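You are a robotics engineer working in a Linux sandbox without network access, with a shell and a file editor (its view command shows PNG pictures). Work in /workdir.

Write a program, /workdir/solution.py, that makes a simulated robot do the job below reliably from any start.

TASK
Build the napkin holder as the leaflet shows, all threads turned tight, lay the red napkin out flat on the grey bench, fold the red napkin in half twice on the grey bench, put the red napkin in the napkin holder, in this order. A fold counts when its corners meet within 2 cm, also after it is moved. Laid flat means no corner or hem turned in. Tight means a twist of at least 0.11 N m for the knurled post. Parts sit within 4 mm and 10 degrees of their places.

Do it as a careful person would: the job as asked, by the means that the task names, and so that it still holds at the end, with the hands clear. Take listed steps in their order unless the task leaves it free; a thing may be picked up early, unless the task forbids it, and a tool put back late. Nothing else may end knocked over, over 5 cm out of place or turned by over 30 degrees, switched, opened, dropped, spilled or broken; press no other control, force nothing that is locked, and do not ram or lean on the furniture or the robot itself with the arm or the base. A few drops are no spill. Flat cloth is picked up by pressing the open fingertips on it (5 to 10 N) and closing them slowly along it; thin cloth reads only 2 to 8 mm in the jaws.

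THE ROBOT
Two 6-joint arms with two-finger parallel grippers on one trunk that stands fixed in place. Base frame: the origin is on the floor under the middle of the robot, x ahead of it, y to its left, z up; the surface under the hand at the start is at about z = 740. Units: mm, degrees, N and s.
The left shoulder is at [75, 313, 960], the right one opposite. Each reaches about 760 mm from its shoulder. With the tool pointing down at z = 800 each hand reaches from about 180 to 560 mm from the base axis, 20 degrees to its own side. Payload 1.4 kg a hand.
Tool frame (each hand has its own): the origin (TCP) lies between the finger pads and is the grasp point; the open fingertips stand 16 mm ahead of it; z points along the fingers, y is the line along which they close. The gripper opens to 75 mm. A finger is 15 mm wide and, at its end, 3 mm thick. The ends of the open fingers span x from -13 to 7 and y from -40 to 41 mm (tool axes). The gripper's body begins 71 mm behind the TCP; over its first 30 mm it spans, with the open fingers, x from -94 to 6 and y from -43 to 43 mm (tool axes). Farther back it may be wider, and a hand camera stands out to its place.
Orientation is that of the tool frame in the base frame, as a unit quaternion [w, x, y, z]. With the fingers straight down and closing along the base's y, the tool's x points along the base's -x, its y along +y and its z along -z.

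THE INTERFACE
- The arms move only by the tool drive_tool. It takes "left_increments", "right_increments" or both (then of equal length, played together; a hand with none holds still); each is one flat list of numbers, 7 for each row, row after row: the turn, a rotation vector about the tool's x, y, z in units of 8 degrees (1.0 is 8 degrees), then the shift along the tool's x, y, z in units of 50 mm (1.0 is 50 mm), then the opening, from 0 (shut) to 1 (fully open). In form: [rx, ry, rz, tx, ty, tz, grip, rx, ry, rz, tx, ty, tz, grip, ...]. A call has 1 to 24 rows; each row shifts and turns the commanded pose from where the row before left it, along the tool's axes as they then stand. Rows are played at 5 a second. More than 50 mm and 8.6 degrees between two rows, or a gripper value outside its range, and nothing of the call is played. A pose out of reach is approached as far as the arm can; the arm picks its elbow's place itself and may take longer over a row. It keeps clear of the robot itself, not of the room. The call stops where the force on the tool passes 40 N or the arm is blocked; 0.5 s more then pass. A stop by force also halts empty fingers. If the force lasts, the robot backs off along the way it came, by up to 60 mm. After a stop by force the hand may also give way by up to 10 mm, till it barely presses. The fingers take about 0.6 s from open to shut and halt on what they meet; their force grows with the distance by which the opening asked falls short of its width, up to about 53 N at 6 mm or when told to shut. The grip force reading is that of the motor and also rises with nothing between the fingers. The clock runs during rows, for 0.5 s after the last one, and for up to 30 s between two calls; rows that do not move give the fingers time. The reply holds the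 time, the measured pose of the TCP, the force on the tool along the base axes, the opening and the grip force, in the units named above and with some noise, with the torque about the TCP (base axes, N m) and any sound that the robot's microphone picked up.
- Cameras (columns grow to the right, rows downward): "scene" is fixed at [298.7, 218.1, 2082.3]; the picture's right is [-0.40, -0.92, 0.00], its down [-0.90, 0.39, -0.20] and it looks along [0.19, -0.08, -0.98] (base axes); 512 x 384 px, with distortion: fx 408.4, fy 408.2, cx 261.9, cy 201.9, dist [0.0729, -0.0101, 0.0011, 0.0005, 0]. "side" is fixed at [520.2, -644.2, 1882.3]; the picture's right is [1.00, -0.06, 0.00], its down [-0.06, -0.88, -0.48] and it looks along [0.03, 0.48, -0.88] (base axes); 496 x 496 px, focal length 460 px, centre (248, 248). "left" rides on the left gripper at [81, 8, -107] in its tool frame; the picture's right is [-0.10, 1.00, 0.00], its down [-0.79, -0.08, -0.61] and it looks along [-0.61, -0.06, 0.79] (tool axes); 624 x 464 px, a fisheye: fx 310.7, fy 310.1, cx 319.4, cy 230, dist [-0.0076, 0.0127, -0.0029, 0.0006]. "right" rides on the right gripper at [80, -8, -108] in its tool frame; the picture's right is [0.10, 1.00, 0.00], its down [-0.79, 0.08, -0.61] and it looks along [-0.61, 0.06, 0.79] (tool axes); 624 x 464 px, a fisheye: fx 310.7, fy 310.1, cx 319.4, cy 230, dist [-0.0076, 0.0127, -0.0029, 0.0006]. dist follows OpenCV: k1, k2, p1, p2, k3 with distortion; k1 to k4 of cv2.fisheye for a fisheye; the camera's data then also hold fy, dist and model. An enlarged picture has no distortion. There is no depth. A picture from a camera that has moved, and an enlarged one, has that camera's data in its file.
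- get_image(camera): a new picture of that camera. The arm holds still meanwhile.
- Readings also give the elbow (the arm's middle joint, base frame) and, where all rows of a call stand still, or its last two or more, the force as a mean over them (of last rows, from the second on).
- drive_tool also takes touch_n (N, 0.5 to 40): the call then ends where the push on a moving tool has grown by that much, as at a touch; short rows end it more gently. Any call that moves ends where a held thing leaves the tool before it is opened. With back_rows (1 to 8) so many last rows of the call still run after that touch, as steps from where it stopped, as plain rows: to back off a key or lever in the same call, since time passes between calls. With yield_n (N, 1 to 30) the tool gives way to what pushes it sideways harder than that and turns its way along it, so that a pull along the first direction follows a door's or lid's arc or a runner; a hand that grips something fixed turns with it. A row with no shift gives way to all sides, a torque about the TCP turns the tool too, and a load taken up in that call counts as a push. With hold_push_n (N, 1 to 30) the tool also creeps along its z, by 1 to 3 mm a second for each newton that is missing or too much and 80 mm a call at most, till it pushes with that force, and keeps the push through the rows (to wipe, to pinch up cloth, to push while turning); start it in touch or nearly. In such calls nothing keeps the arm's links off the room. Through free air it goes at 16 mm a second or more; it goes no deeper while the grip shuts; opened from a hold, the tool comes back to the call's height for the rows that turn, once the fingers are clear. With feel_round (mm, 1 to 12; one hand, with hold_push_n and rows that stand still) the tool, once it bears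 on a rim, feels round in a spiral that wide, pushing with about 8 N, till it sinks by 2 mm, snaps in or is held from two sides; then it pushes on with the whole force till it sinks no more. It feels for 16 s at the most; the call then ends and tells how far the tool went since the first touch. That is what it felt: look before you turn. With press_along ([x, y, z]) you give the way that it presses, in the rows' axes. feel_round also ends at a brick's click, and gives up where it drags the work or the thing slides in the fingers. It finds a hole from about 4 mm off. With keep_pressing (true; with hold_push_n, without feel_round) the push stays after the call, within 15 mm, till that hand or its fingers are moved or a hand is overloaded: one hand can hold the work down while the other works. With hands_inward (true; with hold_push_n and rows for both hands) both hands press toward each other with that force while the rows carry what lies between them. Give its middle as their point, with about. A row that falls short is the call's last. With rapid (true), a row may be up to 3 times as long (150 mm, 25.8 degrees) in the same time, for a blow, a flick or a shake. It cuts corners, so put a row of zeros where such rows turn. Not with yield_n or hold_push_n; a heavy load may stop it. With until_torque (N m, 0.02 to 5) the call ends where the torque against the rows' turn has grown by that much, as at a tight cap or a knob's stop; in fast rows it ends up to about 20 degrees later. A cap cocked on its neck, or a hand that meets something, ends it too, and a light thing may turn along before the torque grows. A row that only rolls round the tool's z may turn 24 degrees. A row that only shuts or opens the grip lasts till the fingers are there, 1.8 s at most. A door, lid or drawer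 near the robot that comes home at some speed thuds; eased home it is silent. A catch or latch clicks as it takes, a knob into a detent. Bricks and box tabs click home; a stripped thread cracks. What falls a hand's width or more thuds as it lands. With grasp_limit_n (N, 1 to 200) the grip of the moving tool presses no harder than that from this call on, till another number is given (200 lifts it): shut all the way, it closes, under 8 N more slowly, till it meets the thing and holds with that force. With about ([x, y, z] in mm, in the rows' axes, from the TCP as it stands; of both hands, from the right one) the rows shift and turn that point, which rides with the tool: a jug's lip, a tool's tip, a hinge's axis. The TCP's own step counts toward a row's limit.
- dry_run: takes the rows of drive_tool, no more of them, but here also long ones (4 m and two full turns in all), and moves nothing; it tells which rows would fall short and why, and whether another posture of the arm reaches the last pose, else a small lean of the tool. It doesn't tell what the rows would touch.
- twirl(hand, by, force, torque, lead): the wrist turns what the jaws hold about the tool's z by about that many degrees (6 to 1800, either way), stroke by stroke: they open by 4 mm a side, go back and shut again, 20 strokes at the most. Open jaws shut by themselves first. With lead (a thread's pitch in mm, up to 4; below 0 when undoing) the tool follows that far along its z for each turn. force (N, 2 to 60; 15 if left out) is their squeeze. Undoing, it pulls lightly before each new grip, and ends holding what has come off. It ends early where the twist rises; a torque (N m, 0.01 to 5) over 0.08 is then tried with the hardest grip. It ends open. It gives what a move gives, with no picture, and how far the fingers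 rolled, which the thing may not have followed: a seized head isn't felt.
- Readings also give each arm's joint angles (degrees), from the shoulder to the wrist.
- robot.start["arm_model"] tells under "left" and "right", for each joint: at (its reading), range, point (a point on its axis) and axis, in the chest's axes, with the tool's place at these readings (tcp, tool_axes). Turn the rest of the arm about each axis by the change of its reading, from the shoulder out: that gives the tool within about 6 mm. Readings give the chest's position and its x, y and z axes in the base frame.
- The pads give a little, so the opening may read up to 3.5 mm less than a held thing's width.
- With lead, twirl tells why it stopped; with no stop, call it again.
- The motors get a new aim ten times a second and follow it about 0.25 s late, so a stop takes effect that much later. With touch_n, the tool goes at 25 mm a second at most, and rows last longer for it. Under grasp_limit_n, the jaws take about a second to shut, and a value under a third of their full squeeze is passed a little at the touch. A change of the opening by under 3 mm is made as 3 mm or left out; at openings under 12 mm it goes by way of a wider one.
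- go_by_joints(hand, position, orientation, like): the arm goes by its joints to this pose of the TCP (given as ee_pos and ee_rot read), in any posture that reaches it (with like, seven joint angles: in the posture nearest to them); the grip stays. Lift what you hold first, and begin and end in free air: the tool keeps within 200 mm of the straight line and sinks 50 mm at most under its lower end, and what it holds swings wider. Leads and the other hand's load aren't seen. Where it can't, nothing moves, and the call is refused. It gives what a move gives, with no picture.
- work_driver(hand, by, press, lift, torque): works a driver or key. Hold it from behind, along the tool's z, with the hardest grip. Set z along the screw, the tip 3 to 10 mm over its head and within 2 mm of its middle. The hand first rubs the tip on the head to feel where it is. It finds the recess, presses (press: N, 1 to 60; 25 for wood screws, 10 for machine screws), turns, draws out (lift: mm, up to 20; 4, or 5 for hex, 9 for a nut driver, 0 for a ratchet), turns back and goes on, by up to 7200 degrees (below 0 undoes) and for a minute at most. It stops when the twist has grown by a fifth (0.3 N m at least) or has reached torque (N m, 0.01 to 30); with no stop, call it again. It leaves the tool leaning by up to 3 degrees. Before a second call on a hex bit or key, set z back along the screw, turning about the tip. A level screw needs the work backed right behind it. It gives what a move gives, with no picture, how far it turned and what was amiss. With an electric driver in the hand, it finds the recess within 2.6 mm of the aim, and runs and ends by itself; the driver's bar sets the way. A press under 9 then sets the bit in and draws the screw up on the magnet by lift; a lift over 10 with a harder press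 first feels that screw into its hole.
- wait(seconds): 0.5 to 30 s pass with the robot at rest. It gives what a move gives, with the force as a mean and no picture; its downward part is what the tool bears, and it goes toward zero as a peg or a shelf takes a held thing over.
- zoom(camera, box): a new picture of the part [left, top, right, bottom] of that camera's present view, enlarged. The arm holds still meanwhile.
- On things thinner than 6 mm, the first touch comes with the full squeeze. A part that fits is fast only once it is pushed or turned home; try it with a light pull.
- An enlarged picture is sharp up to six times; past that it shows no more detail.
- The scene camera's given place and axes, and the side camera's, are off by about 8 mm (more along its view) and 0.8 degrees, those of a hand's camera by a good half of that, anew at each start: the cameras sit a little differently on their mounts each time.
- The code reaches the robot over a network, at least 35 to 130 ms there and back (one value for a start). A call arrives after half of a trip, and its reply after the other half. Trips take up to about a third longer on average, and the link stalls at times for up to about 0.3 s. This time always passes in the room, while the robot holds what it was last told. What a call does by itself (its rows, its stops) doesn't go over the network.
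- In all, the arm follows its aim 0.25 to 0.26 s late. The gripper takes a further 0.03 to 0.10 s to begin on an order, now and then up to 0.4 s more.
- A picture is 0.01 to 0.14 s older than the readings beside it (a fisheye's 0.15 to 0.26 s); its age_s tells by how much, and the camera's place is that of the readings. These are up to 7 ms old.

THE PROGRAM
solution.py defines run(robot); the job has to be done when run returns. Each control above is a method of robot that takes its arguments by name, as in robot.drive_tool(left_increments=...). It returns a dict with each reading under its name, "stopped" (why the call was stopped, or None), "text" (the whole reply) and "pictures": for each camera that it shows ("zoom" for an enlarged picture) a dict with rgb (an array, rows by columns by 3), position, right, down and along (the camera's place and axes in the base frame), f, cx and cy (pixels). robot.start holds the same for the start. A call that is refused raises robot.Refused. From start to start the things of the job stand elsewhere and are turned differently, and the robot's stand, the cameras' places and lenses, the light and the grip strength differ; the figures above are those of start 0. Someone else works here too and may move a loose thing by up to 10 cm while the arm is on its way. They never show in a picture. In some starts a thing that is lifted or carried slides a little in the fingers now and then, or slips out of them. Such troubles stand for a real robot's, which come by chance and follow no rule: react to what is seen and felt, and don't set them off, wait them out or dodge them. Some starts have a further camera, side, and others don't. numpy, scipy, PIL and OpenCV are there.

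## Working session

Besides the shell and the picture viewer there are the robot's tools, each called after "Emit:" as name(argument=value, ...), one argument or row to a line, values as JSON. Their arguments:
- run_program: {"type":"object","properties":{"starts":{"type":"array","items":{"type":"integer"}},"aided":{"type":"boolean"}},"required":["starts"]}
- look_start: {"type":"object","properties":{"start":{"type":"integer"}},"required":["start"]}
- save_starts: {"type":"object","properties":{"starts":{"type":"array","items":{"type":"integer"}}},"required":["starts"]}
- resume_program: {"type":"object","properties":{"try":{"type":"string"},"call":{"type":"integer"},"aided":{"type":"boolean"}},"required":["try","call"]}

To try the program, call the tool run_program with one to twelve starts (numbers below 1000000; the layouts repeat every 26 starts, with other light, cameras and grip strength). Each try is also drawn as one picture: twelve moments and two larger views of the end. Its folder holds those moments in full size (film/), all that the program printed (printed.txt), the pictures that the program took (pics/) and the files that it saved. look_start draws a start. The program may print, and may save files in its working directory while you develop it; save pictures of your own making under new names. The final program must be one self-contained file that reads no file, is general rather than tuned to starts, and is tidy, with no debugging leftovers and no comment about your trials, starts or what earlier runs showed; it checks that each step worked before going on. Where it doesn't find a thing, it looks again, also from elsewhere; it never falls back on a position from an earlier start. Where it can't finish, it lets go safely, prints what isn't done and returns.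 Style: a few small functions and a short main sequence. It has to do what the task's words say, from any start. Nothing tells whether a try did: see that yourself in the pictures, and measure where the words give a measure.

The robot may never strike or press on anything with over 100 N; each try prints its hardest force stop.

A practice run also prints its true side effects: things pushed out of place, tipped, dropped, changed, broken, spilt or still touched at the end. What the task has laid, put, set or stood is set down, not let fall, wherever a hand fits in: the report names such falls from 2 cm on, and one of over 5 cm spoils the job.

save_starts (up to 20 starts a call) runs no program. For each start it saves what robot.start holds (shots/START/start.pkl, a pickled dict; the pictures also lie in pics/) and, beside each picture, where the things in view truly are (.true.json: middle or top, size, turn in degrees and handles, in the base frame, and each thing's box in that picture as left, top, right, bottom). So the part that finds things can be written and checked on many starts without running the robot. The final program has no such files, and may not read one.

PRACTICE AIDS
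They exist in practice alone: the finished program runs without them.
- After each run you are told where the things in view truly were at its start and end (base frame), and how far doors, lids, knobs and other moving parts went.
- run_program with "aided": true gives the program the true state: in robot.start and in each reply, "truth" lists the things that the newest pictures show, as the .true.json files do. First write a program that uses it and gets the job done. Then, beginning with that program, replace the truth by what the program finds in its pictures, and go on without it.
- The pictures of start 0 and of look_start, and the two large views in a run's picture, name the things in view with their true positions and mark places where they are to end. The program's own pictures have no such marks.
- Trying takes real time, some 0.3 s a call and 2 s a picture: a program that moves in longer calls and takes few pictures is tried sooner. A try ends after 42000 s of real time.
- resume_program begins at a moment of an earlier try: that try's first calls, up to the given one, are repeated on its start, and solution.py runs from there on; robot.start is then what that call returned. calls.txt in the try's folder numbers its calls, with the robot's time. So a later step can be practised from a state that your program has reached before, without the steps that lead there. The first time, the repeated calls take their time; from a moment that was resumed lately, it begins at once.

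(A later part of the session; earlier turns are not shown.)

View /workdir/a.png

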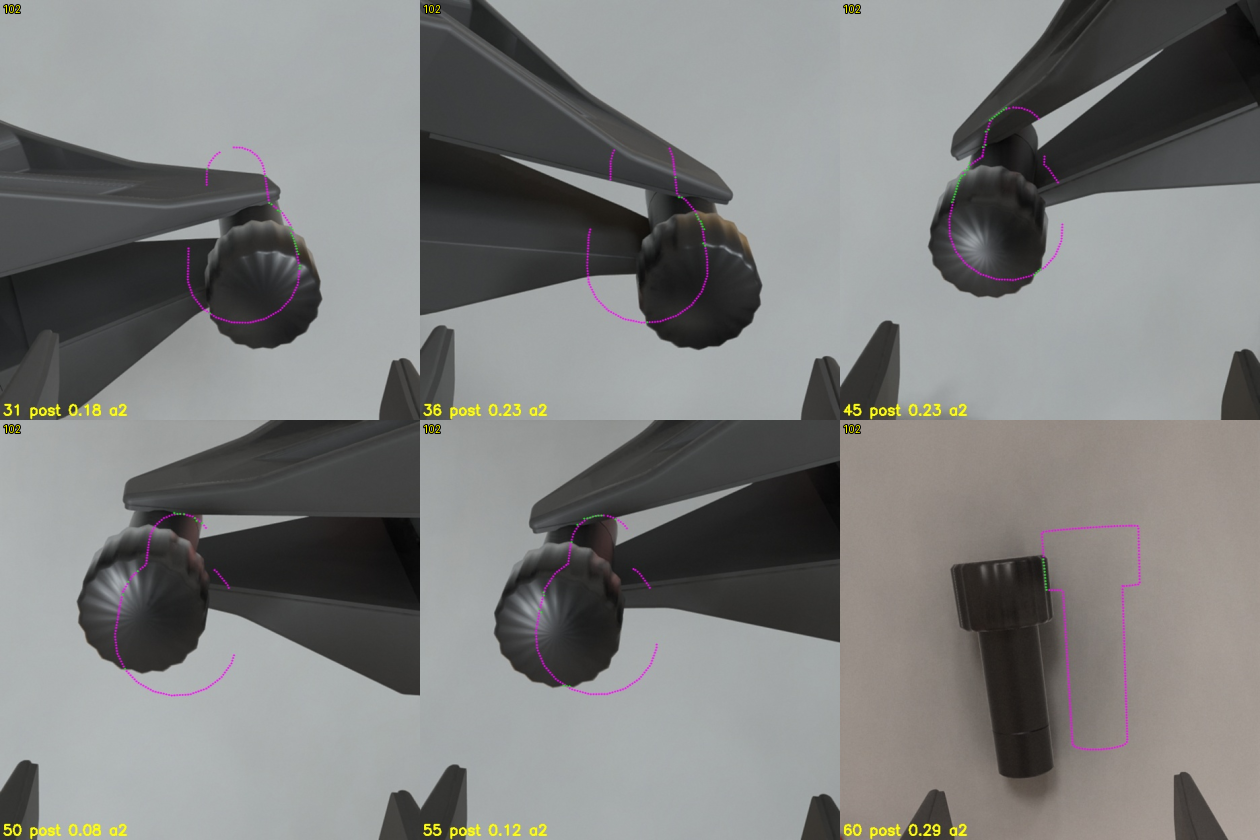

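```bash
cd /workdir/dev && grep -ln "class Replay" *.py; grep -n "class Replay" -A28 util.py | head -60; cat ../src/a_vision.py
```

```text
replay.py


# ---------------------------------------------------------------- fitting shapes to pictures

class Solid:
    """A convex piece of a thing. `look` names the colour that sets it off; with None it only hides."""

    def __init__(self, points, look=None, hides=True):
        self.points, self.look, self.hides = np.asarray(points, float), look, hides

    def placed(self, t, look=None):
        return Solid(carry(t, self.points), look, self.hides)

    def outline(self):
        """Ends of the silhouette's edges as seen from the origin, and their outward normals."""
        rays = unit(self.points)
        axis = unit(rays.mean(0))
        for _ in range(30):
            if (rays @ axis).min() > 0.08:
                break
            axis = unit(axis + 0.1 * rays[(rays @ axis).argmin()])
        flat = rays @ frame((0, 0, 0), axis, np.eye(3)[np.abs(axis).argmin()])[:3, :3]
        order = cv2.convexHull(np.float32(1000 * flat[:, :2] / flat[:, 2:]), returnPoints=False)[:, 0]
        start, end = self.points[order], self.points[np.roll(order, -1)]
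        return start, end, unit(np.cross(end, start))


def box(x, y, z):
    return np.array(list(itertools.product(x, y, z)), float)


def rod(a, b, radius, sides=20):
    a, b = np.asarray(a, float), np.asarray(b, float)
    axes = frame(a, b - a, np.eye(3)[np.abs(b - a).argmin()])[:3, :2]
    angles = np.linspace(0, 2 * np.pi, sides, endpoint=False)
    ring = radius * 1.008 * np.c_[np.cos(angles), np.sin(angles)] @ axes.T
    return np.r_[a + ring, b + ring]


def tone(view, look):
    """A picture that is high where the given look is."""
    if look not in view.tones:
        r, g, b = np.log(cv2.GaussianBlur(view.rgb.astype(np.float32), (0, 0), 0.7) + 20).transpose(2, 0, 1)
        colour = 1.3 * np.hypot(r - g, g - b)
        view.tones[look] = {"wood": colour, "metal": -colour, "dark": -(r + g + b) / 4 - colour, "teal": (g + b) / 2 - r}[look]
    return view.tones[look]


class Unknown:
    """A pose to be estimated: a guess and its uncertainty along and about its own axes."""

    def __init__(self, guess, mm, degrees):
        self.guess = guess
        self.spread = np.maximum(np.r_[np.broadcast_to(mm, 3), np.broadcast_to(degrees, 3)], 1e-3)
        self.step = np.zeros(6)

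    @property
    def value(self):
        return self.guess @ twist(self.step * self.spread)


def resolve(chain):
    out = np.eye(4)
    for link in chain:
        out = out @ (link.value if isinstance(link, Unknown) else link)
    return out


class Sight:
    """A shape in a picture. The camera's pose and the shape's are products of poses and Unknowns."""

    def __init__(self, view, camera, body, solids, screens=()):
        self.view, self.camera, self.body, self.solids, self.screens = view, camera, body, solids, screens

    def relation(self):
        return inv(resolve(self.camera)) @ resolve(self.body)

    def contour(self, spacing):
        """Points of the unhidden silhouette in the camera's frame, with tangents, normals and looks."""
        to_camera = inv(resolve(self.camera))
        solids = [s.placed(to_camera @ resolve(self.body), s.look) for s in self.solids]
        solids += [s.placed(to_camera @ resolve(chain)) for chain, shape in self.screens for s in shape]
        solids = [s for s in solids if s.points[:, 2].max() > 5]
        outlines = [s.outline() for s in solids]
        found = [np.zeros((0, 11))]
        for index, (solid, (start, end, normal)) in enumerate(zip(solids, outlines)):
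            if solid.look:
                ends = np.cumsum(norm(unit(end) - unit(start))) * self.view.focal[0]
                marks = np.arange(0.5 * spacing, ends[-1], max(spacing, ends[-1] / 400))
                place = np.interp(marks, np.r_[0, ends], np.arange(len(ends) + 1))
                k = place.astype(int)
                points = start[k] + (end[k] - start[k]) * (place - k)[:, None]
                found.append(np.c_[points, unit(end[k] - start[k]), normal[k], np.full((len(k), 2), [index, LOOKS.index(solid.look)])])
        found = np.concatenate(found)
        keep = self.view.inside(self.view.pixels(found[:, :3]), 4)
        for index, (solid, (_, _, normal)) in enumerate(zip(solids, outlines)):
            if solid.hides:
                gap = (unit(found[:, :3]) @ normal.T).max(1)
                margin = np.where(found[:, 10] == LOOKS.index(solid.look), -0.4, 1.5) if solid.look else 3.0
                keep &= (found[:, 9] == index) | (gap > margin / self.view.focal[0])
        found = found[keep]
        return found[:, :3], found[:, 3:6], found[:, 6:9], found[:, 10].astype(int)

    def search(self, reach):
        """Look for each silhouette point's edge within `reach` pixels of where it is expected."""
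        points, tangents, normals, looks = self.contour(4.0)
        self.expected = len(points)
        steps = np.arange(-np.ceil(reach) - 2, np.ceil(reach) + 2.5)
        rays = unit(points)[:, None] + normals[:, None] * steps[:, None] / self.view.focal[0]
        pixels = self.view.pixels(rays)
        profile = np.zeros(rays.shape[:2])
        for look in set(looks):
            profile[looks == look] = sample(tone(self.view, LOOKS[look]), pixels[looks == look])
        drop = (profile[:, :-2] - profile[:, 2:]) * self.view.inside(pixels[:, 1:-1])
        peak = (drop[:, 1:-1] >= drop[:, :-2]) & (drop[:, 1:-1] > drop[:, 2:]) & (drop[:, 1:-1] > 0.05)
        score = peak * np.sqrt(np.clip(drop[:, 1:-1], 0, 0.4)) * (1 - 0.5 * (steps[2:-2] / (reach + 1)) ** 2)
        good = np.flatnonzero(score.max(1, initial=0) > 0)
        k = score[good].argmax(1) + 1
        a, b, c = (drop[good, k + i] for i in (-1, 0, 1))
        offset = steps[k + 1] + 0.5 * (a - c) / (a - 2 * b + c - 1e-9)
        self.rays = unit(unit(points[good]) + normals[good] * offset[:, None] / self.view.focal[0])
        back = inv(self.relation())
        self.points, self.tangents = carry(back, points[good]), tangents[good] @ back[:3, :3].T
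        self.pixel_size = norm(points[good]) / self.view.focal[0]
        self.noise = np.hypot(0.5, 0.25 / self.pixel_size)

    def misses(self):
        """Distances in pixels from the found edges to the shape's outline."""
        t = self.relation()
        normals = unit(np.cross(self.tangents @ t[:3, :3].T, carry(t, self.points)))
        return (normals * self.rays).sum(1) * self.view.focal[0]

    def matched(self):
        return int((np.abs(self.misses()) < 2.5 * self.noise).sum())


LOOKS = ("wood", "metal", "dark", "teal")


def fit(sights, unknowns, reaches):
    """Move the Unknowns till the outlines lie on the pictures' edges; returns the share that do."""
    for reach in reaches:
        for sight in sights:
            sight.search(reach)
        noise = np.concatenate([s.noise for s in sights])
        for _ in range(3):
            misses = np.concatenate([s.misses() for s in sights])
            slopes = []
            for unknown, axis in itertools.product(unknowns, range(6)):
                unknown.step[axis] += 0.01
                slopes.append((np.concatenate([s.misses() for s in sights]) - misses) / 0.01)
                unknown.step[axis] -= 0.01
            scale = np.hypot(1.5 * noise, 0.3 * reach)
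            weight = 1 / (1 + (misses / scale) ** 2) ** 2 / (2 * scale) ** 2
            slopes, steps = np.array(slopes), np.concatenate([u.step for u in unknowns])
            spread = np.linalg.inv((slopes * weight) @ slopes.T + np.eye(len(steps)))
            steps -= spread @ ((slopes * weight) @ misses + steps)
            for i, unknown in enumerate(unknowns):
                own = slice(6 * i, 6 * i + 6)
                unknown.step, unknown.covariance = steps[own], spread[own, own] * np.outer(unknown.spread, unknown.spread)
    return sum(s.matched() for s in sights) / max(20, sum(s.expected for s in sights))
```

```bash
cd /workdir/dev && cat replay.py; grep -n "def sample" -A8 ../src/*.py; grep -n "def pixels" -A12 ../src/a_geometry.py; grep -v "^STORY\|stroke" ../runs/171_start76/log.txt | cut -c1-170 | sed -n '/a rail does not come up/,+32p' | head -50;  grep -v "^STORY\|stroke" ../runs/171_start76/log.txt | cut -c1-170 | grep -B14 'a rail does not come up' | head -20
```

```text
from util import *
import lib,re
class Replay:
    Refused=KeyError
    def __init__(s,c,n): s.c,s.n,s.truth=c,n,[]
    def __getattr__(s,name):
        def f(**k):
            s.n+=1
            while s.c[s.n][0]!=name or s.c[s.n][1].get('camera')!=k.get('camera'): s.n+=1
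            return s.c[s.n][2]
        return f
if __name__=='__main__':
  for run in sys.argv[1:]:
    c=calls(run); txt=open(f'/workdir/runs/{run}/log.txt').read(); n0=int(re.findall(r'call (\d+)\]',txt[:txt.index('push name plate')])[-1])
    room=ck(run,n0); hand=room.rig.right; part=hand.part; R=room.rig.robot=Replay(c,n0)
    lib.trace=lambda s,n: print('  ',n) if 'holder' not in n else 0; lib.truth_of=lib.truth_at=lambda *a:''
    pics=[n for n in range(n0+1,n0+60) if c[n][0]=='get_image' and c[n][1]['camera']=='right']; print(run)
    for k,n in enumerate(pics[:3]):
        room.rig.update(next(c[m][2] for m in range(n,0,-1) if 'left_ee_pos' in c[m][2])); R.n=n-1
        check_grasp(room,hand) if k==0 else sight_seat(room,part)
../src/a_geometry.py:239:def sample(image, pixels):
../src/a_geometry.py-240-    """Picture values at fractional pixels, given as rows by columns by 2."""
../src/a_geometry.py-241-    return cv2.remap(image, np.asarray(pixels, np.float32), None, cv2.INTER_LINEAR)
201:    def pixels(self, p):
202-        """Pixels of points given in the camera's own frame."""
203-        k = self.dist
204-        if self.fisheye:
205-            r = np.maximum(norm(p[..., :2]), 1e-9)
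206-            a = np.arctan2(r, p[..., 2])
207-            flat = p[..., :2] * (a * np.polyval([k[3], k[2], k[1], k[0], 1], a * a) / r)[..., None]
208-        else:
209-            flat = np.clip(p[..., :2] / np.maximum(p[..., 2:], 1e-3), -2, 2)
210-            x, y = flat[..., 0], flat[..., 1]
211-            r2 = x * x + y * y
212-            skew = np.stack([2 * k[2] * x * y + k[3] * (r2 + 2 * x * x), k[2] * (r2 + 2 * y * y) + 2 * k[3] * x * y], -1)
213-            flat = flat * np.polyval([k[4], k[1], k[0], 1], r2)[..., None] + skew
Trying again: a rail does not come up as it should.
[checkpoint fit a rail: call 360]
   t54 0.95
   t55 1.00
   t56 rail 0.18 a2
   t57 rail 0.38 a7
   t58 rail 0.70 a7
   t59 rail 0.70 a7
   t60 rail 0.51 a7
   t61 rail 0.62 a7
   t62 rail 0.70 a7
   t63 rail 0.60 a7
   t64 rail 0.62 a7
   t65 rail 0.53 a7
   t66 rail 0.59 a7
   t67 rail 0.47 a7
   t68 rail 0.60 a7
   t69 rail 0.81 a0
   t70 rail 0.67 a7
   pick left 6.363935687320605 285 20
   t71 rail 0.38 a7
   t72 rail 0.50 a7
   t73 rail 0.00 a2
   t74 rail 0.03 a2
   t75 rail 0.06 a2
Trying again: a rail is not where it was.
[checkpoint fit a rail: call 409]
   t76 0.96
   t77 1.00
   t78 rail 0.17 a2
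   t79 rail 0.38 a7
   t80 rail 0.55 a7
   t81 rail 0.72 a7
drag [a post slipped out of the le] [a rail does not come up as i] [a rail is not where it was] [a rail is nowhere to be seen] [a rail is nowhere to be seen] [a rail is n

   seen [ 1.4 -1.3 27.3  0.  -0.8  1.3] E [ 1.5 -1.2 -0.8] tilt 1/0
   t47 holder 0.82
   t48 seat [0.8 0.9 1.  0.8 0.9 0.8]
   t49 seat [0.8 0.9 1.  0.8 0.9 0.8]
   seen [-0.1  0.6 15.7  0.1 -0.5  0.5] E [ 1.2 -1.3 -0.4] tilt 0/1
   push post 0 [1.  0.6 1.9 0.1 0.  0. ] [0.4 0.  3.4] 3.0 err [ 1.4 -7.3  1.2] tilt 0/0
   [332 stopped] stopped in row 7 (right hand): the torque grew by the amount asked; the commanded pose is now the measured one
   pick left 7.255013727726451 123 20
   t50 board 1.00
   t51 rail 0.86 a0
       err [ 0.4 -1.  -4.5] tilt 1/0
   pick left 6.998807040333503 123 20
   t52 rail 0.76 a7
   t53 board 0.58
Trying again: a rail does not come up as it should.
--
Trying again: a rail is nowhere to be seen.
   t182 0.96
   t183 1.00
   t184 rail 0.17 a2
```

```bash
cd /workdir && grep -v "^STORY\|stroke" runs/171_start105/log.txt | cut -c1-190 | grep -v "^   t[0-9]* [01]\.[0-9]*$" | sed -n '/push rail/,$p' | grep -v "holder [01]\|seat \[" | head -130
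```

```text
   push rail 0 [-0.2  0.7 11.3 -0.1  0.1 -0. ] [3.7 0.4 8. ] 14.1 err [-4.9 -1.9 -1.7] tilt 0/8
   seen [ 0.4 -0.2 19.4 -0.7  0.  -0.1] E [ 3.9 -0.3 -1.1] tilt 1/8
   push rail 1 [ 0.8 -1.  11.6 -0.   0.1  0.1] [-0.1 -0.5  8.5] 14.5 err [-5.  -1.1 -1.1] tilt 0/9
   seen [ 0.6 -0.8 20.1 -0.1  0.3  0.2] E [ 3.5 -0.5  0.6] tilt 0/9
   push rail 2 [ 1.  -1.1 12.4 -0.4  0.1  0.8] [3.  1.1 7.5] 15.0 err [-5.1 -1.9 -0.8] tilt 0/9
   seen [-2.1  0.5 17.2  0.2  0.2  0.7] E [ 1.5 -0.  -0.3] tilt 0/9
   push rail 3 [-1.3 -0.1  1.2 -0.3  0.2  1.3] [-3.3 -0.3  1.8] 1.9 err [-8.3  0.3 -2.9] tilt 0/15
   seen [-2.1 -1.5  1.5 -2.6  0.2  0.7] E [ 4.2 -0.4 -2.1] tilt 3/15
   stands [-1.1 -1.4  5.4 -3.2 -1.6 -2.3]
   press 8 [ 7.2  2.9 -7.4 -1.8 -1.1 -0.2] [-3.2  0.9  3. ] 
   press 14 [ 11.   10.6 -32.6  -0.4  -2.5  -0. ] [-2.2 -0.1  0.8] 
Trying again: a rail does not snap in.
[checkpoint fit a rail: call 474]
   t80 rail 0.96 a0
   t81 rail 0.06 a2
   t82 rail 0.13 a2
   t83 rail 0.96 a0
[checkpoint fit a rail: call 496]
   pick left 7.108576769089982 486 20
   t84 rail 0.94 a0
       err [-0.9 -2.9  0.5] tilt 90/90
   pick left 5.507916789416312 486 20
   t85 rail 0.97 a0
[checkpoint fit a rail: call 512]
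   meeting 35.15726869039538 29
   t86 rail 0.92 a0
   t87 rail 0.97 a0
       err [ 3.6 -0.9 -0.2] tilt 42/42
[checkpoint fit a rail: call 531]
   t88 rail 0.95 a0
   seen [ 4.6 -0.3 33.5 -0.4 -0.4 -0.4] E [ 0.1 -0.4 -0.1] tilt 1/1
   seen [-1.1 -0.9 19.8 -0.2  0.2  0.2] E [-0.5 -0.   0.2] tilt 0/1
   push rail 0 [-0.4  0.1  1.1  0.2 -0.1 -0. ] [ 0.9 -0.5  3.4] 2.3 err [-1.  -4.8 -1.7] tilt 0/0
   seen [-1.8  0.7  0.9  0.2 -0.1 -0. ] E [-1.2 -0.  -0.7] tilt 0/0
   stands [-1.9  0.7  0.5 -1.7  0.7  1.2]
   press 8 [-0.7  0.3  0.8  0.1 -0.1 -0.1] [-0.2  1.4  7.7] 
   [566 heard] snap
   press 14 [-0.2 -0.2 -0.6  0.  -0.1 -0.1] [-0.5  0.  14. ] snap
   pick left 4.7669190913220305 127 20
   t98 board 1.00
   t99 rail 0.82 a0
       err [ 4.6  1.2 -1.9] tilt 0/0
   pick left 3.3810854913191255 127 20
   t100 rail 0.91 a0
   t101 board 0.97
[checkpoint fit a rail: call 585]
   meeting 18.881264191172047 51
   t102 rail 0.78 a7
   t103 rail 0.99 a0
       err [ 6.1 -0.2 -2.8] tilt 32/32
[checkpoint fit a rail: call 605]
   t104 rail 0.97 a0
   seen [ 2.6 -1.7 30.9 -1.5 -1.3 -0.1] E [-0.1 -0.4  0.3] tilt 2/2
   seen [-6.   0.4 18.3  0.4  0.6 -0.8] E [-4.2  0.3 -0.2] tilt 1/1
   push rail 0 [ 1.3  0.   1.1  0.1  0.1 -0.3] [ 0.1 -0.4  3.2] 2.3 err [ 1.6  1.4 -0.3] tilt 1/6
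   seen [ 6.5 -1.2  3.7 -0.2 -0.4  0.2] E [ 3.  -2.1  1.2] tilt 0/6
   stands [ 6.9 -1.2  3.9  6.2 -1.2  3.4]
   seen [ 5.8 -8.6 14.7  1.1 -0.1  0.2] E [  2.3 -10.1  -0.8] tilt 1/6
   push rail 1 [ 1.1  2.8 -2.8  0.4 -0.4  0. ] [-8.8  3.9  3.4] -1.6 err [ 1.1 -1.1 -0.9] tilt 0/6
   seen [ 2.1  7.3  1.4 -0.5  1.5  1.4] E [ 3.  -3.1  0.8] tilt 2/6
   stands [4.2 7.3 2.2 0.  7.2 0.6]
   seen [-5.1  2.4 19.4 -0.2  1.9  0.2] E [ 0.6 -2.8  0.8] tilt 2/5
   push rail 2 [ 4.3 -0.6  1.4 -0.1 -0.3  1.3] [ 0.  -0.4  3.7] 2.7 err [-2.8  1.1  2.4] tilt 0/3
   seen [11.4 -4.6  3.8 -1.8 -4.1  3.2] E [ 7.4 -4.7  3.2] tilt 4/3
   stands [16.  -4.4  6.6  6.9 -4.8  1.1]
   seen [-0.9 -0.3 18.1 -0.1  3.3  0.2] E [ 3.3 -3.6  1.5] tilt 3/6
   push rail 3 [-0.7  1.1  1.9  0.2 -0.4  1. ] [-0.3  0.8  3.6] 3.2 err [-5.5  3.   3.4] tilt 0/4
   seen [-2.5 -3.5  2.5 -1.1 -1.   1.8] E [ 6.4 -4.5  2. ] tilt 1/4
   stands [ 0.1 -3.5  4.2 -5.1 -3.6  0.9]
   seen [-4.2  0.8 18.2  0.3  0.9 -0.2] E [ 4.5 -3.8  1.6] tilt 1/5
   push rail 4 [ 0.1 -1.9 -2.2  0.1  0.1 -0.6] [-6.3  2.1  2.7] -1.3 err [ 2.1 10.6 -2. ] tilt 0/12
   seen [ 2.1  1.8  3.1  5.9  2.6 -0.6] E [ 8.1 -5.2  2.4] tilt 6/12
   stands [ 1.1  2.2 -5.4  3.2  1.3 11.6]
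   press 8 [-0.7  2.8 -0.5  4.8  2.4 -0.3] [-3.2  0.7  9.7] 
   press 14 [ 0.3  2.6 -1.5  4.9  1.8 -0.4] [ 0.7 -0.7 16.5] 
   press 20 [-27.    6.  -10.5   4.7   6.8  -0.8] [ 1.1 -2.1 16.7] 
Trying again: a rail does not snap in.
[checkpoint fit a rail: call 726]
   t140 rail 0.22 a2
   t141 rail 0.76 a7
   t142 rail 0.04 a2
   t143 rail 0.45 a7
   t144 rail 0.97 a0
[checkpoint fit a rail: call 752]
   pick left 4.609765053814488 315 20
   t145 rail 0.97 a0
       err [-1.  -2.7 -2.2] tilt 90/90
   pick left 2.860743878391811 196 20
   t146 rail 0.91 a0
[checkpoint fit a rail: call 768]
   meeting 20.531891481588357 27
   t147 rail 0.97 a0
   t148 rail 1.00 a0
       err [ 5.4 -3.3  3. ] tilt 77/77
[checkpoint fit a rail: call 782]
   t149 rail 0.98 a0
   seen [ -0.1 -14.8  26.4   0.1  -0.8   1.2] E [ 1.2 -7.   0.9] tilt 1/1
   seen [ 2.  -1.8 19.5  0.2  0.2 -0.1] E [  1.4 -10.5   0.9] tilt 0/1
   push rail 0 [ 2.9  3.5 -0.3  0.5 -0.6  0. ] [-0.6 -0.5  2.9] 0.7 err [ 4.5 -1.   2.6] tilt 0/0
   seen [ 2.6 -3.2  0.6  0.2 -0.7 -0. ] E [  1.2 -16.9   1.1] tilt 1/0
   stands [ 2.6 -3.2  0.3  2.6 -3.2  0.9]
   press 8 [ 4.6 -4.1 -0.8  0.7 -1.5 -0.2] [-2.  -0.3 10.9] 
   press 14 [ 3.7 -3.6 -2.2  0.5 -1.6 -0.3] [-3.3 -0.3 17.6] 
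   [816 stopped] stopped in row 6 (right hand): the force on the tool passed its limit at 96 N (the readings are from after the stop); the commanded pose is now the me
   press 20 [-14.5   5.7 -35.9   1.9   1.7  -0.7] [-2.4  0.7  0.7] 
Trying again: a rail does not snap in.
[checkpoint fit a rail: call 817]
   t161 rail 0.85 a0
   t162 rail 0.06 a2
   t163 rail 0.48 a7
   t164 rail 0.96 a0
[checkpoint fit a rail: call 841]
   pick left 5.248431125094928 316 20
   t165 rail 1.00 a0
       err [-4.2 -3.3 -1.1] tilt 90/90
   pick left 3.594933187012969 197 20
   t166 rail 1.00 a0
[checkpoint fit a rail: call 857]
   meeting 25.772528414746404 62
   t167 rail 0.92 a0
   t168 rail 0.97 a0
       err [ 1.3 -0.2 -1.7] tilt 43/42
[checkpoint fit a rail: call 875]
   t169 rail 0.72 a7
   seen [  4.  -15.6  29.    1.6   0.8  -0. ] E [ 2.5 -1.6  0.5] tilt 2/2
   seen [ 0.8  0.5 19.  -0.1  0.3  0. ] E [ 2.3 -0.7  0.5] tilt 0/0
   push rail 0 [-0.9 -0.8  1.1 -0.1 -0.1 -0.1] [ 1.1 -0.4  1.6] 1.7 err [-0.8 -1.4  1.4] tilt 1/4
   seen [-4.6  2.5  3.5  1.5 -1.4  1.5] E [-3.3  1.2  2. ] tilt 2/4
   stands [-2.4  2.5  1.4 -6.8  2.4  5.7]
   seen [ 1.7  1.1 18.  -0.5 -1.1  0.2] E [-1.1  0.5  1.5] tilt 1/3
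```

```bash
cd /workdir/dev && grep -n "t149 " -A16 ../runs/171_start105/log.txt | cut -c1-150 && ./t.sh 2 760 171_start105 149 151 153 155 157 159; ls ../runs/171_start105 | head -20
```

```text
279:   t149 rail 0.98 a0
280-   t150 holder 0.83
281-   t151 seat [0.8 0.7 0.9 0.8 0.6 0.5]
282-   t152 seat [0.8 0.7 0.9 0.8 0.6 0.5]
283-   seen [ -0.1 -14.8  26.4   0.1  -0.8   1.2] E [ 1.2 -7.   0.9] tilt 1/1
284-   t153 holder 0.85
285-   t154 seat [0.9 0.7 0.9 0.8 0.6 0.4]
286-   t155 seat [0.9 0.7 0.9 0.8 0.6 0.4]
287-   seen [ 2.  -1.8 19.5  0.2  0.2 -0.1] E [  1.4 -10.5   0.9] tilt 0/1
288-   push rail 0 [ 2.9  3.5 -0.3  0.5 -0.6  0. ] [-0.6 -0.5  2.9] 0.7 err [ 4.5 -1.   2.6] tilt 0/0
289-   t156 holder 0.87
290-   t157 seat [0.9 0.8 0.9 0.8 0.6 0.4]
291-   t158 seat [0.9 0.8 0.9 0.8 0.6 0.4]
292-   seen [ 2.6 -3.2  0.6  0.2 -0.7 -0. ] E [  1.2 -16.9   1.1] tilt 1/0
293-   stands [ 2.6 -3.2  0.3  2.6 -3.2  0.9]
294-   press 8 [ 4.6 -4.1 -0.8  0.7 -1.5 -0.2] [-2.  -0.3 10.9] 
295-   press 14 [ 3.7 -3.6 -2.2  0.5 -1.6 -0.3] [-3.3 -0.3 17.6] 
calls.pkl
calls.txt
ck_1041.pkl
ck_1058.pkl
ck_110.pkl
ck_1283.pkl
ck_1308.pkl
ck_132.pkl
ck_1322.pkl
ck_1350.pkl
ck_1379.pkl
ck_1403.pkl
ck_150.pkl
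ck_251.pkl
ck_269.pkl
ck_372.pkl
ck_391.pkl
ck_474.pkl
ck_496.pkl
ck_512.pkl
```

View /workdir/a.png

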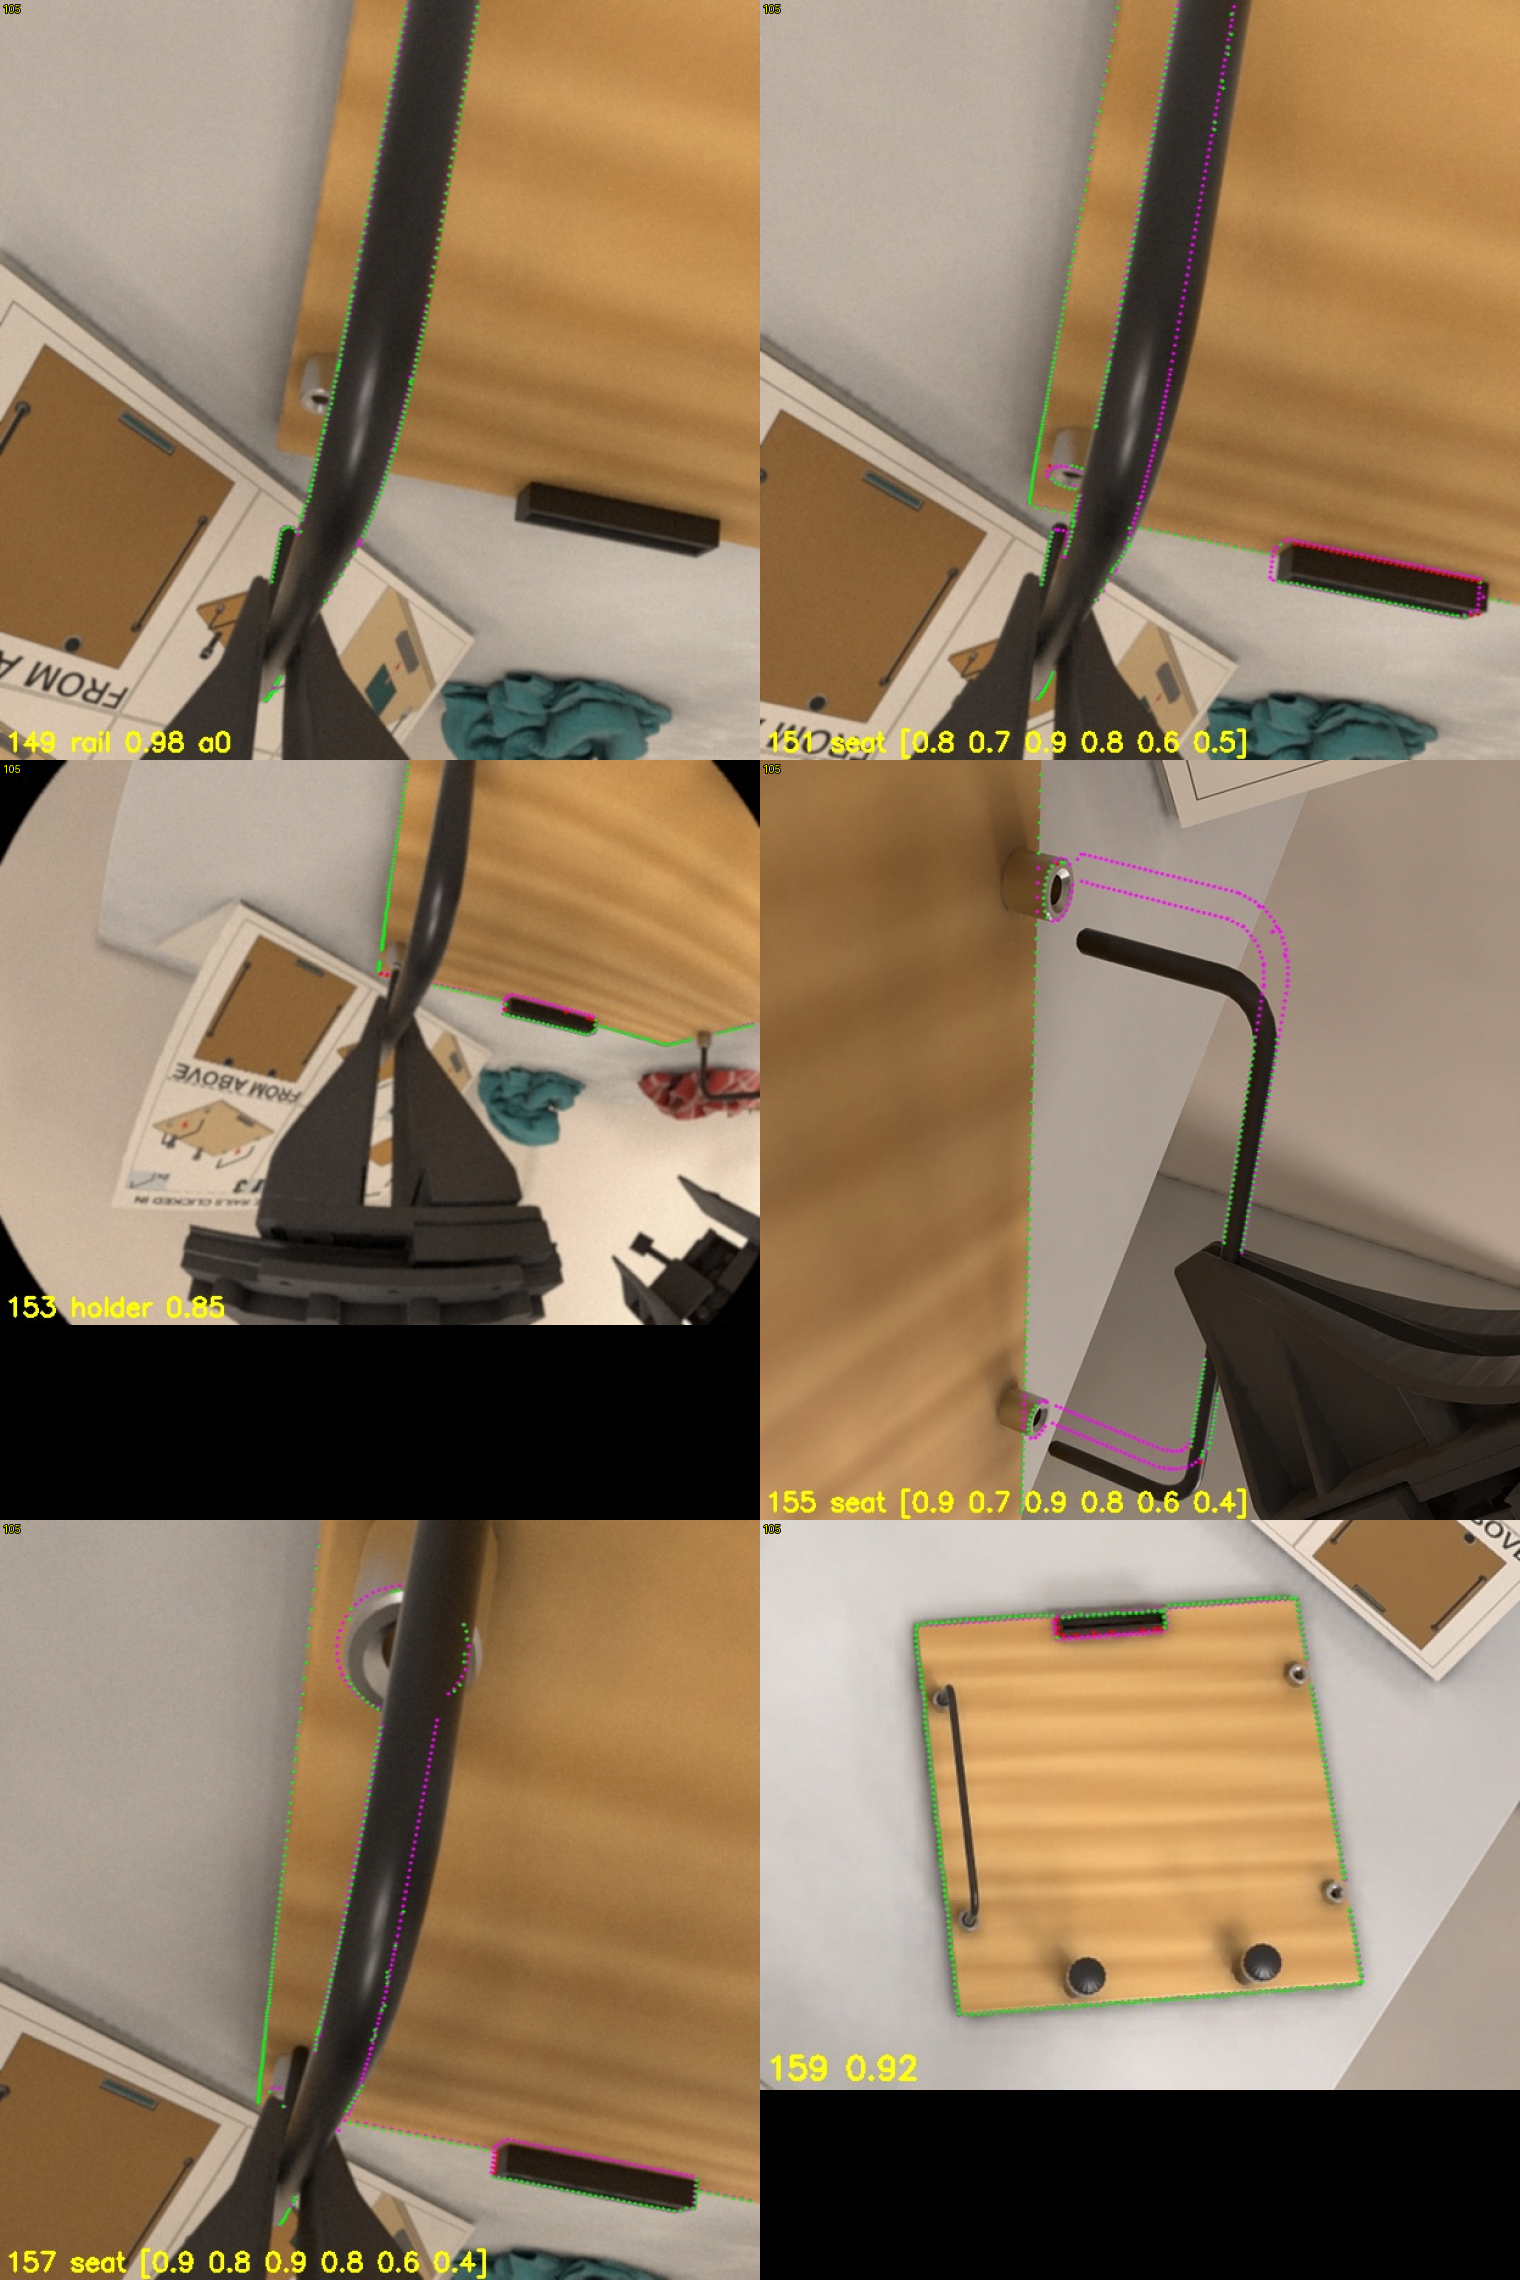

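```bash
cd /workdir && cat runs/1{67,68,70,71}_start*/log.txt | grep "^   press.*snap" | awk '{print $2}' | sort -n | uniq -c | tr '\n' ';'; echo; cat runs/1{67,68,70,71}_start*/log.txt | grep "^   press.*snap" | awk '$2>14' | cut -c1-90; grep -n "def truth_at" -A10 dev/devtail.py; grep -n "FLEX" src/b_robot.py; grep -v "^STORY\|stroke" runs/171_start105/log.txt | cut -c1-150 | tail -n 42; cd dev; ./t.sh 3 500 171_start76 53 56 69 71 72 81
```

```text
     19 8;     28 14;      8 20;
   press 20 [-2.8  1.1 -2.4  0.7  0.6 -0.4] [ 2.5 -1.4 12.7] snap
   press 20 [ 1.5  2.3 -0.9  0.2 -0.3  0.2] [ 2.9 -0.6 16.7] snap
   press 20 [-1.1 -1.5 -1.1 -0.8  0.7 -0.2] [ 1.1 -0.4 14.6] snap
   press 20 [-2.2  1.5 -2.2  0.6 -0.1  0.3] [ 0.2  1.7 19.4] snap
   press 20 [ 1.9  2.8 -2.5 -2.3  0.  -0. ] [ 1.4 -0.3 13.3] snap
   press 20 [-0.5  2.6 -3.8  1.1 -0.1 -0.1] [ 0.2  0.4 15.3] snap
   press 20 [ 6.3  5.  -3.3  0.2 -4.1 -0.1] [ 0.9 -1.3 15.5] snap
   press 20 [ 0.4 -1.7 -1.  -0.6  0.6 -0.4] [ 1.   0.3 15.2] snap
109:def truth_at(room, part, seat):
110-    name = {'post': 'knurled post', 'rail': 'wire rail'}.get(part.kind.name, part.kind.name)
111-    c = [t for t in things(room.rig, name) if 'centre' in t]; H = [t for t in things(room.rig, 'napkin holder') if 'centre' in t]
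112-    if not c or not H: return 'no truth'
113-    t = min(c, key=lambda t: norm(t['centre'] - part.middle)); H = flat_pose(*H[0]['centre'][:2], H[0]['yaw'])
114-    S = min(H @ part.seat @ part.kind.turns, key=lambda s: apart(s, seat)[1])
115-    return f"E {carry(inv(seat), part.middle) - carry(inv(S), t['centre'])} tilt {np.degrees(np.arccos((inv(seat) @ part.pose)[2, 2])):.0f}/{t['tilt']}"
7:FLEX = 0.35  # mm per N by which the arm bends beyond its motors
   t265 rail 0.96 a0
   pick right -5.459206571555333 376 20
   t266 rail 0.97 a0
       err [ 4.1 -1.4 -3.7] tilt 90/90
   pick right -7.585673227298358 495 20
   t267 rail 0.93 a0
       err [ 8.4 -3.  -3.1] tilt 90/90
   pick right -8.788790916825164 376 20
Trying again: the right hand missed a rail.
[checkpoint fit a rail: call 1350]
   t268 0.89
   t269 1.00
   t270 rail 0.04 a2
   t271 rail 0.46 a7
   t272 rail 0.95 a0
   pick right -6.237721105311743 495 20
   t273 rail 0.90 a0
       err [ 8.7 -1.5 -2.9] tilt 90/90
   pick right -9.096093772067523 553 20
   t274 rail 0.96 a0
       err [ 7.3 -2.6 -3.3] tilt 90/90
   pick right -5.831226900264779 553 20
Trying again: the right hand missed a rail.
[checkpoint fit a rail: call 1379]
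   t275 0.87
   t276 1.00
   t277 rail 0.05 a2
   t278 rail 0.47 a7
   t279 rail 0.96 a0
   pick right -6.177189718244177 495 20
   t280 rail 0.91 a0
       err [ 8.5 -1.6 -3.9] tilt 90/90
   pick right -7.351844493412775 495 20
Trying again: the right hand missed a rail.
[checkpoint fit a rail: call 1403]
   t281 0.88
   t282 1.00
   t283 rail 0.06 a2
   t284 rail 0.46 a7
   t285 rail 0.95 a0
drag [the left hand missed a post] [a rail does not snap in] [a rail does not snap in] [a rail does not snap in] [a rail does not snap in] [a rail has
```

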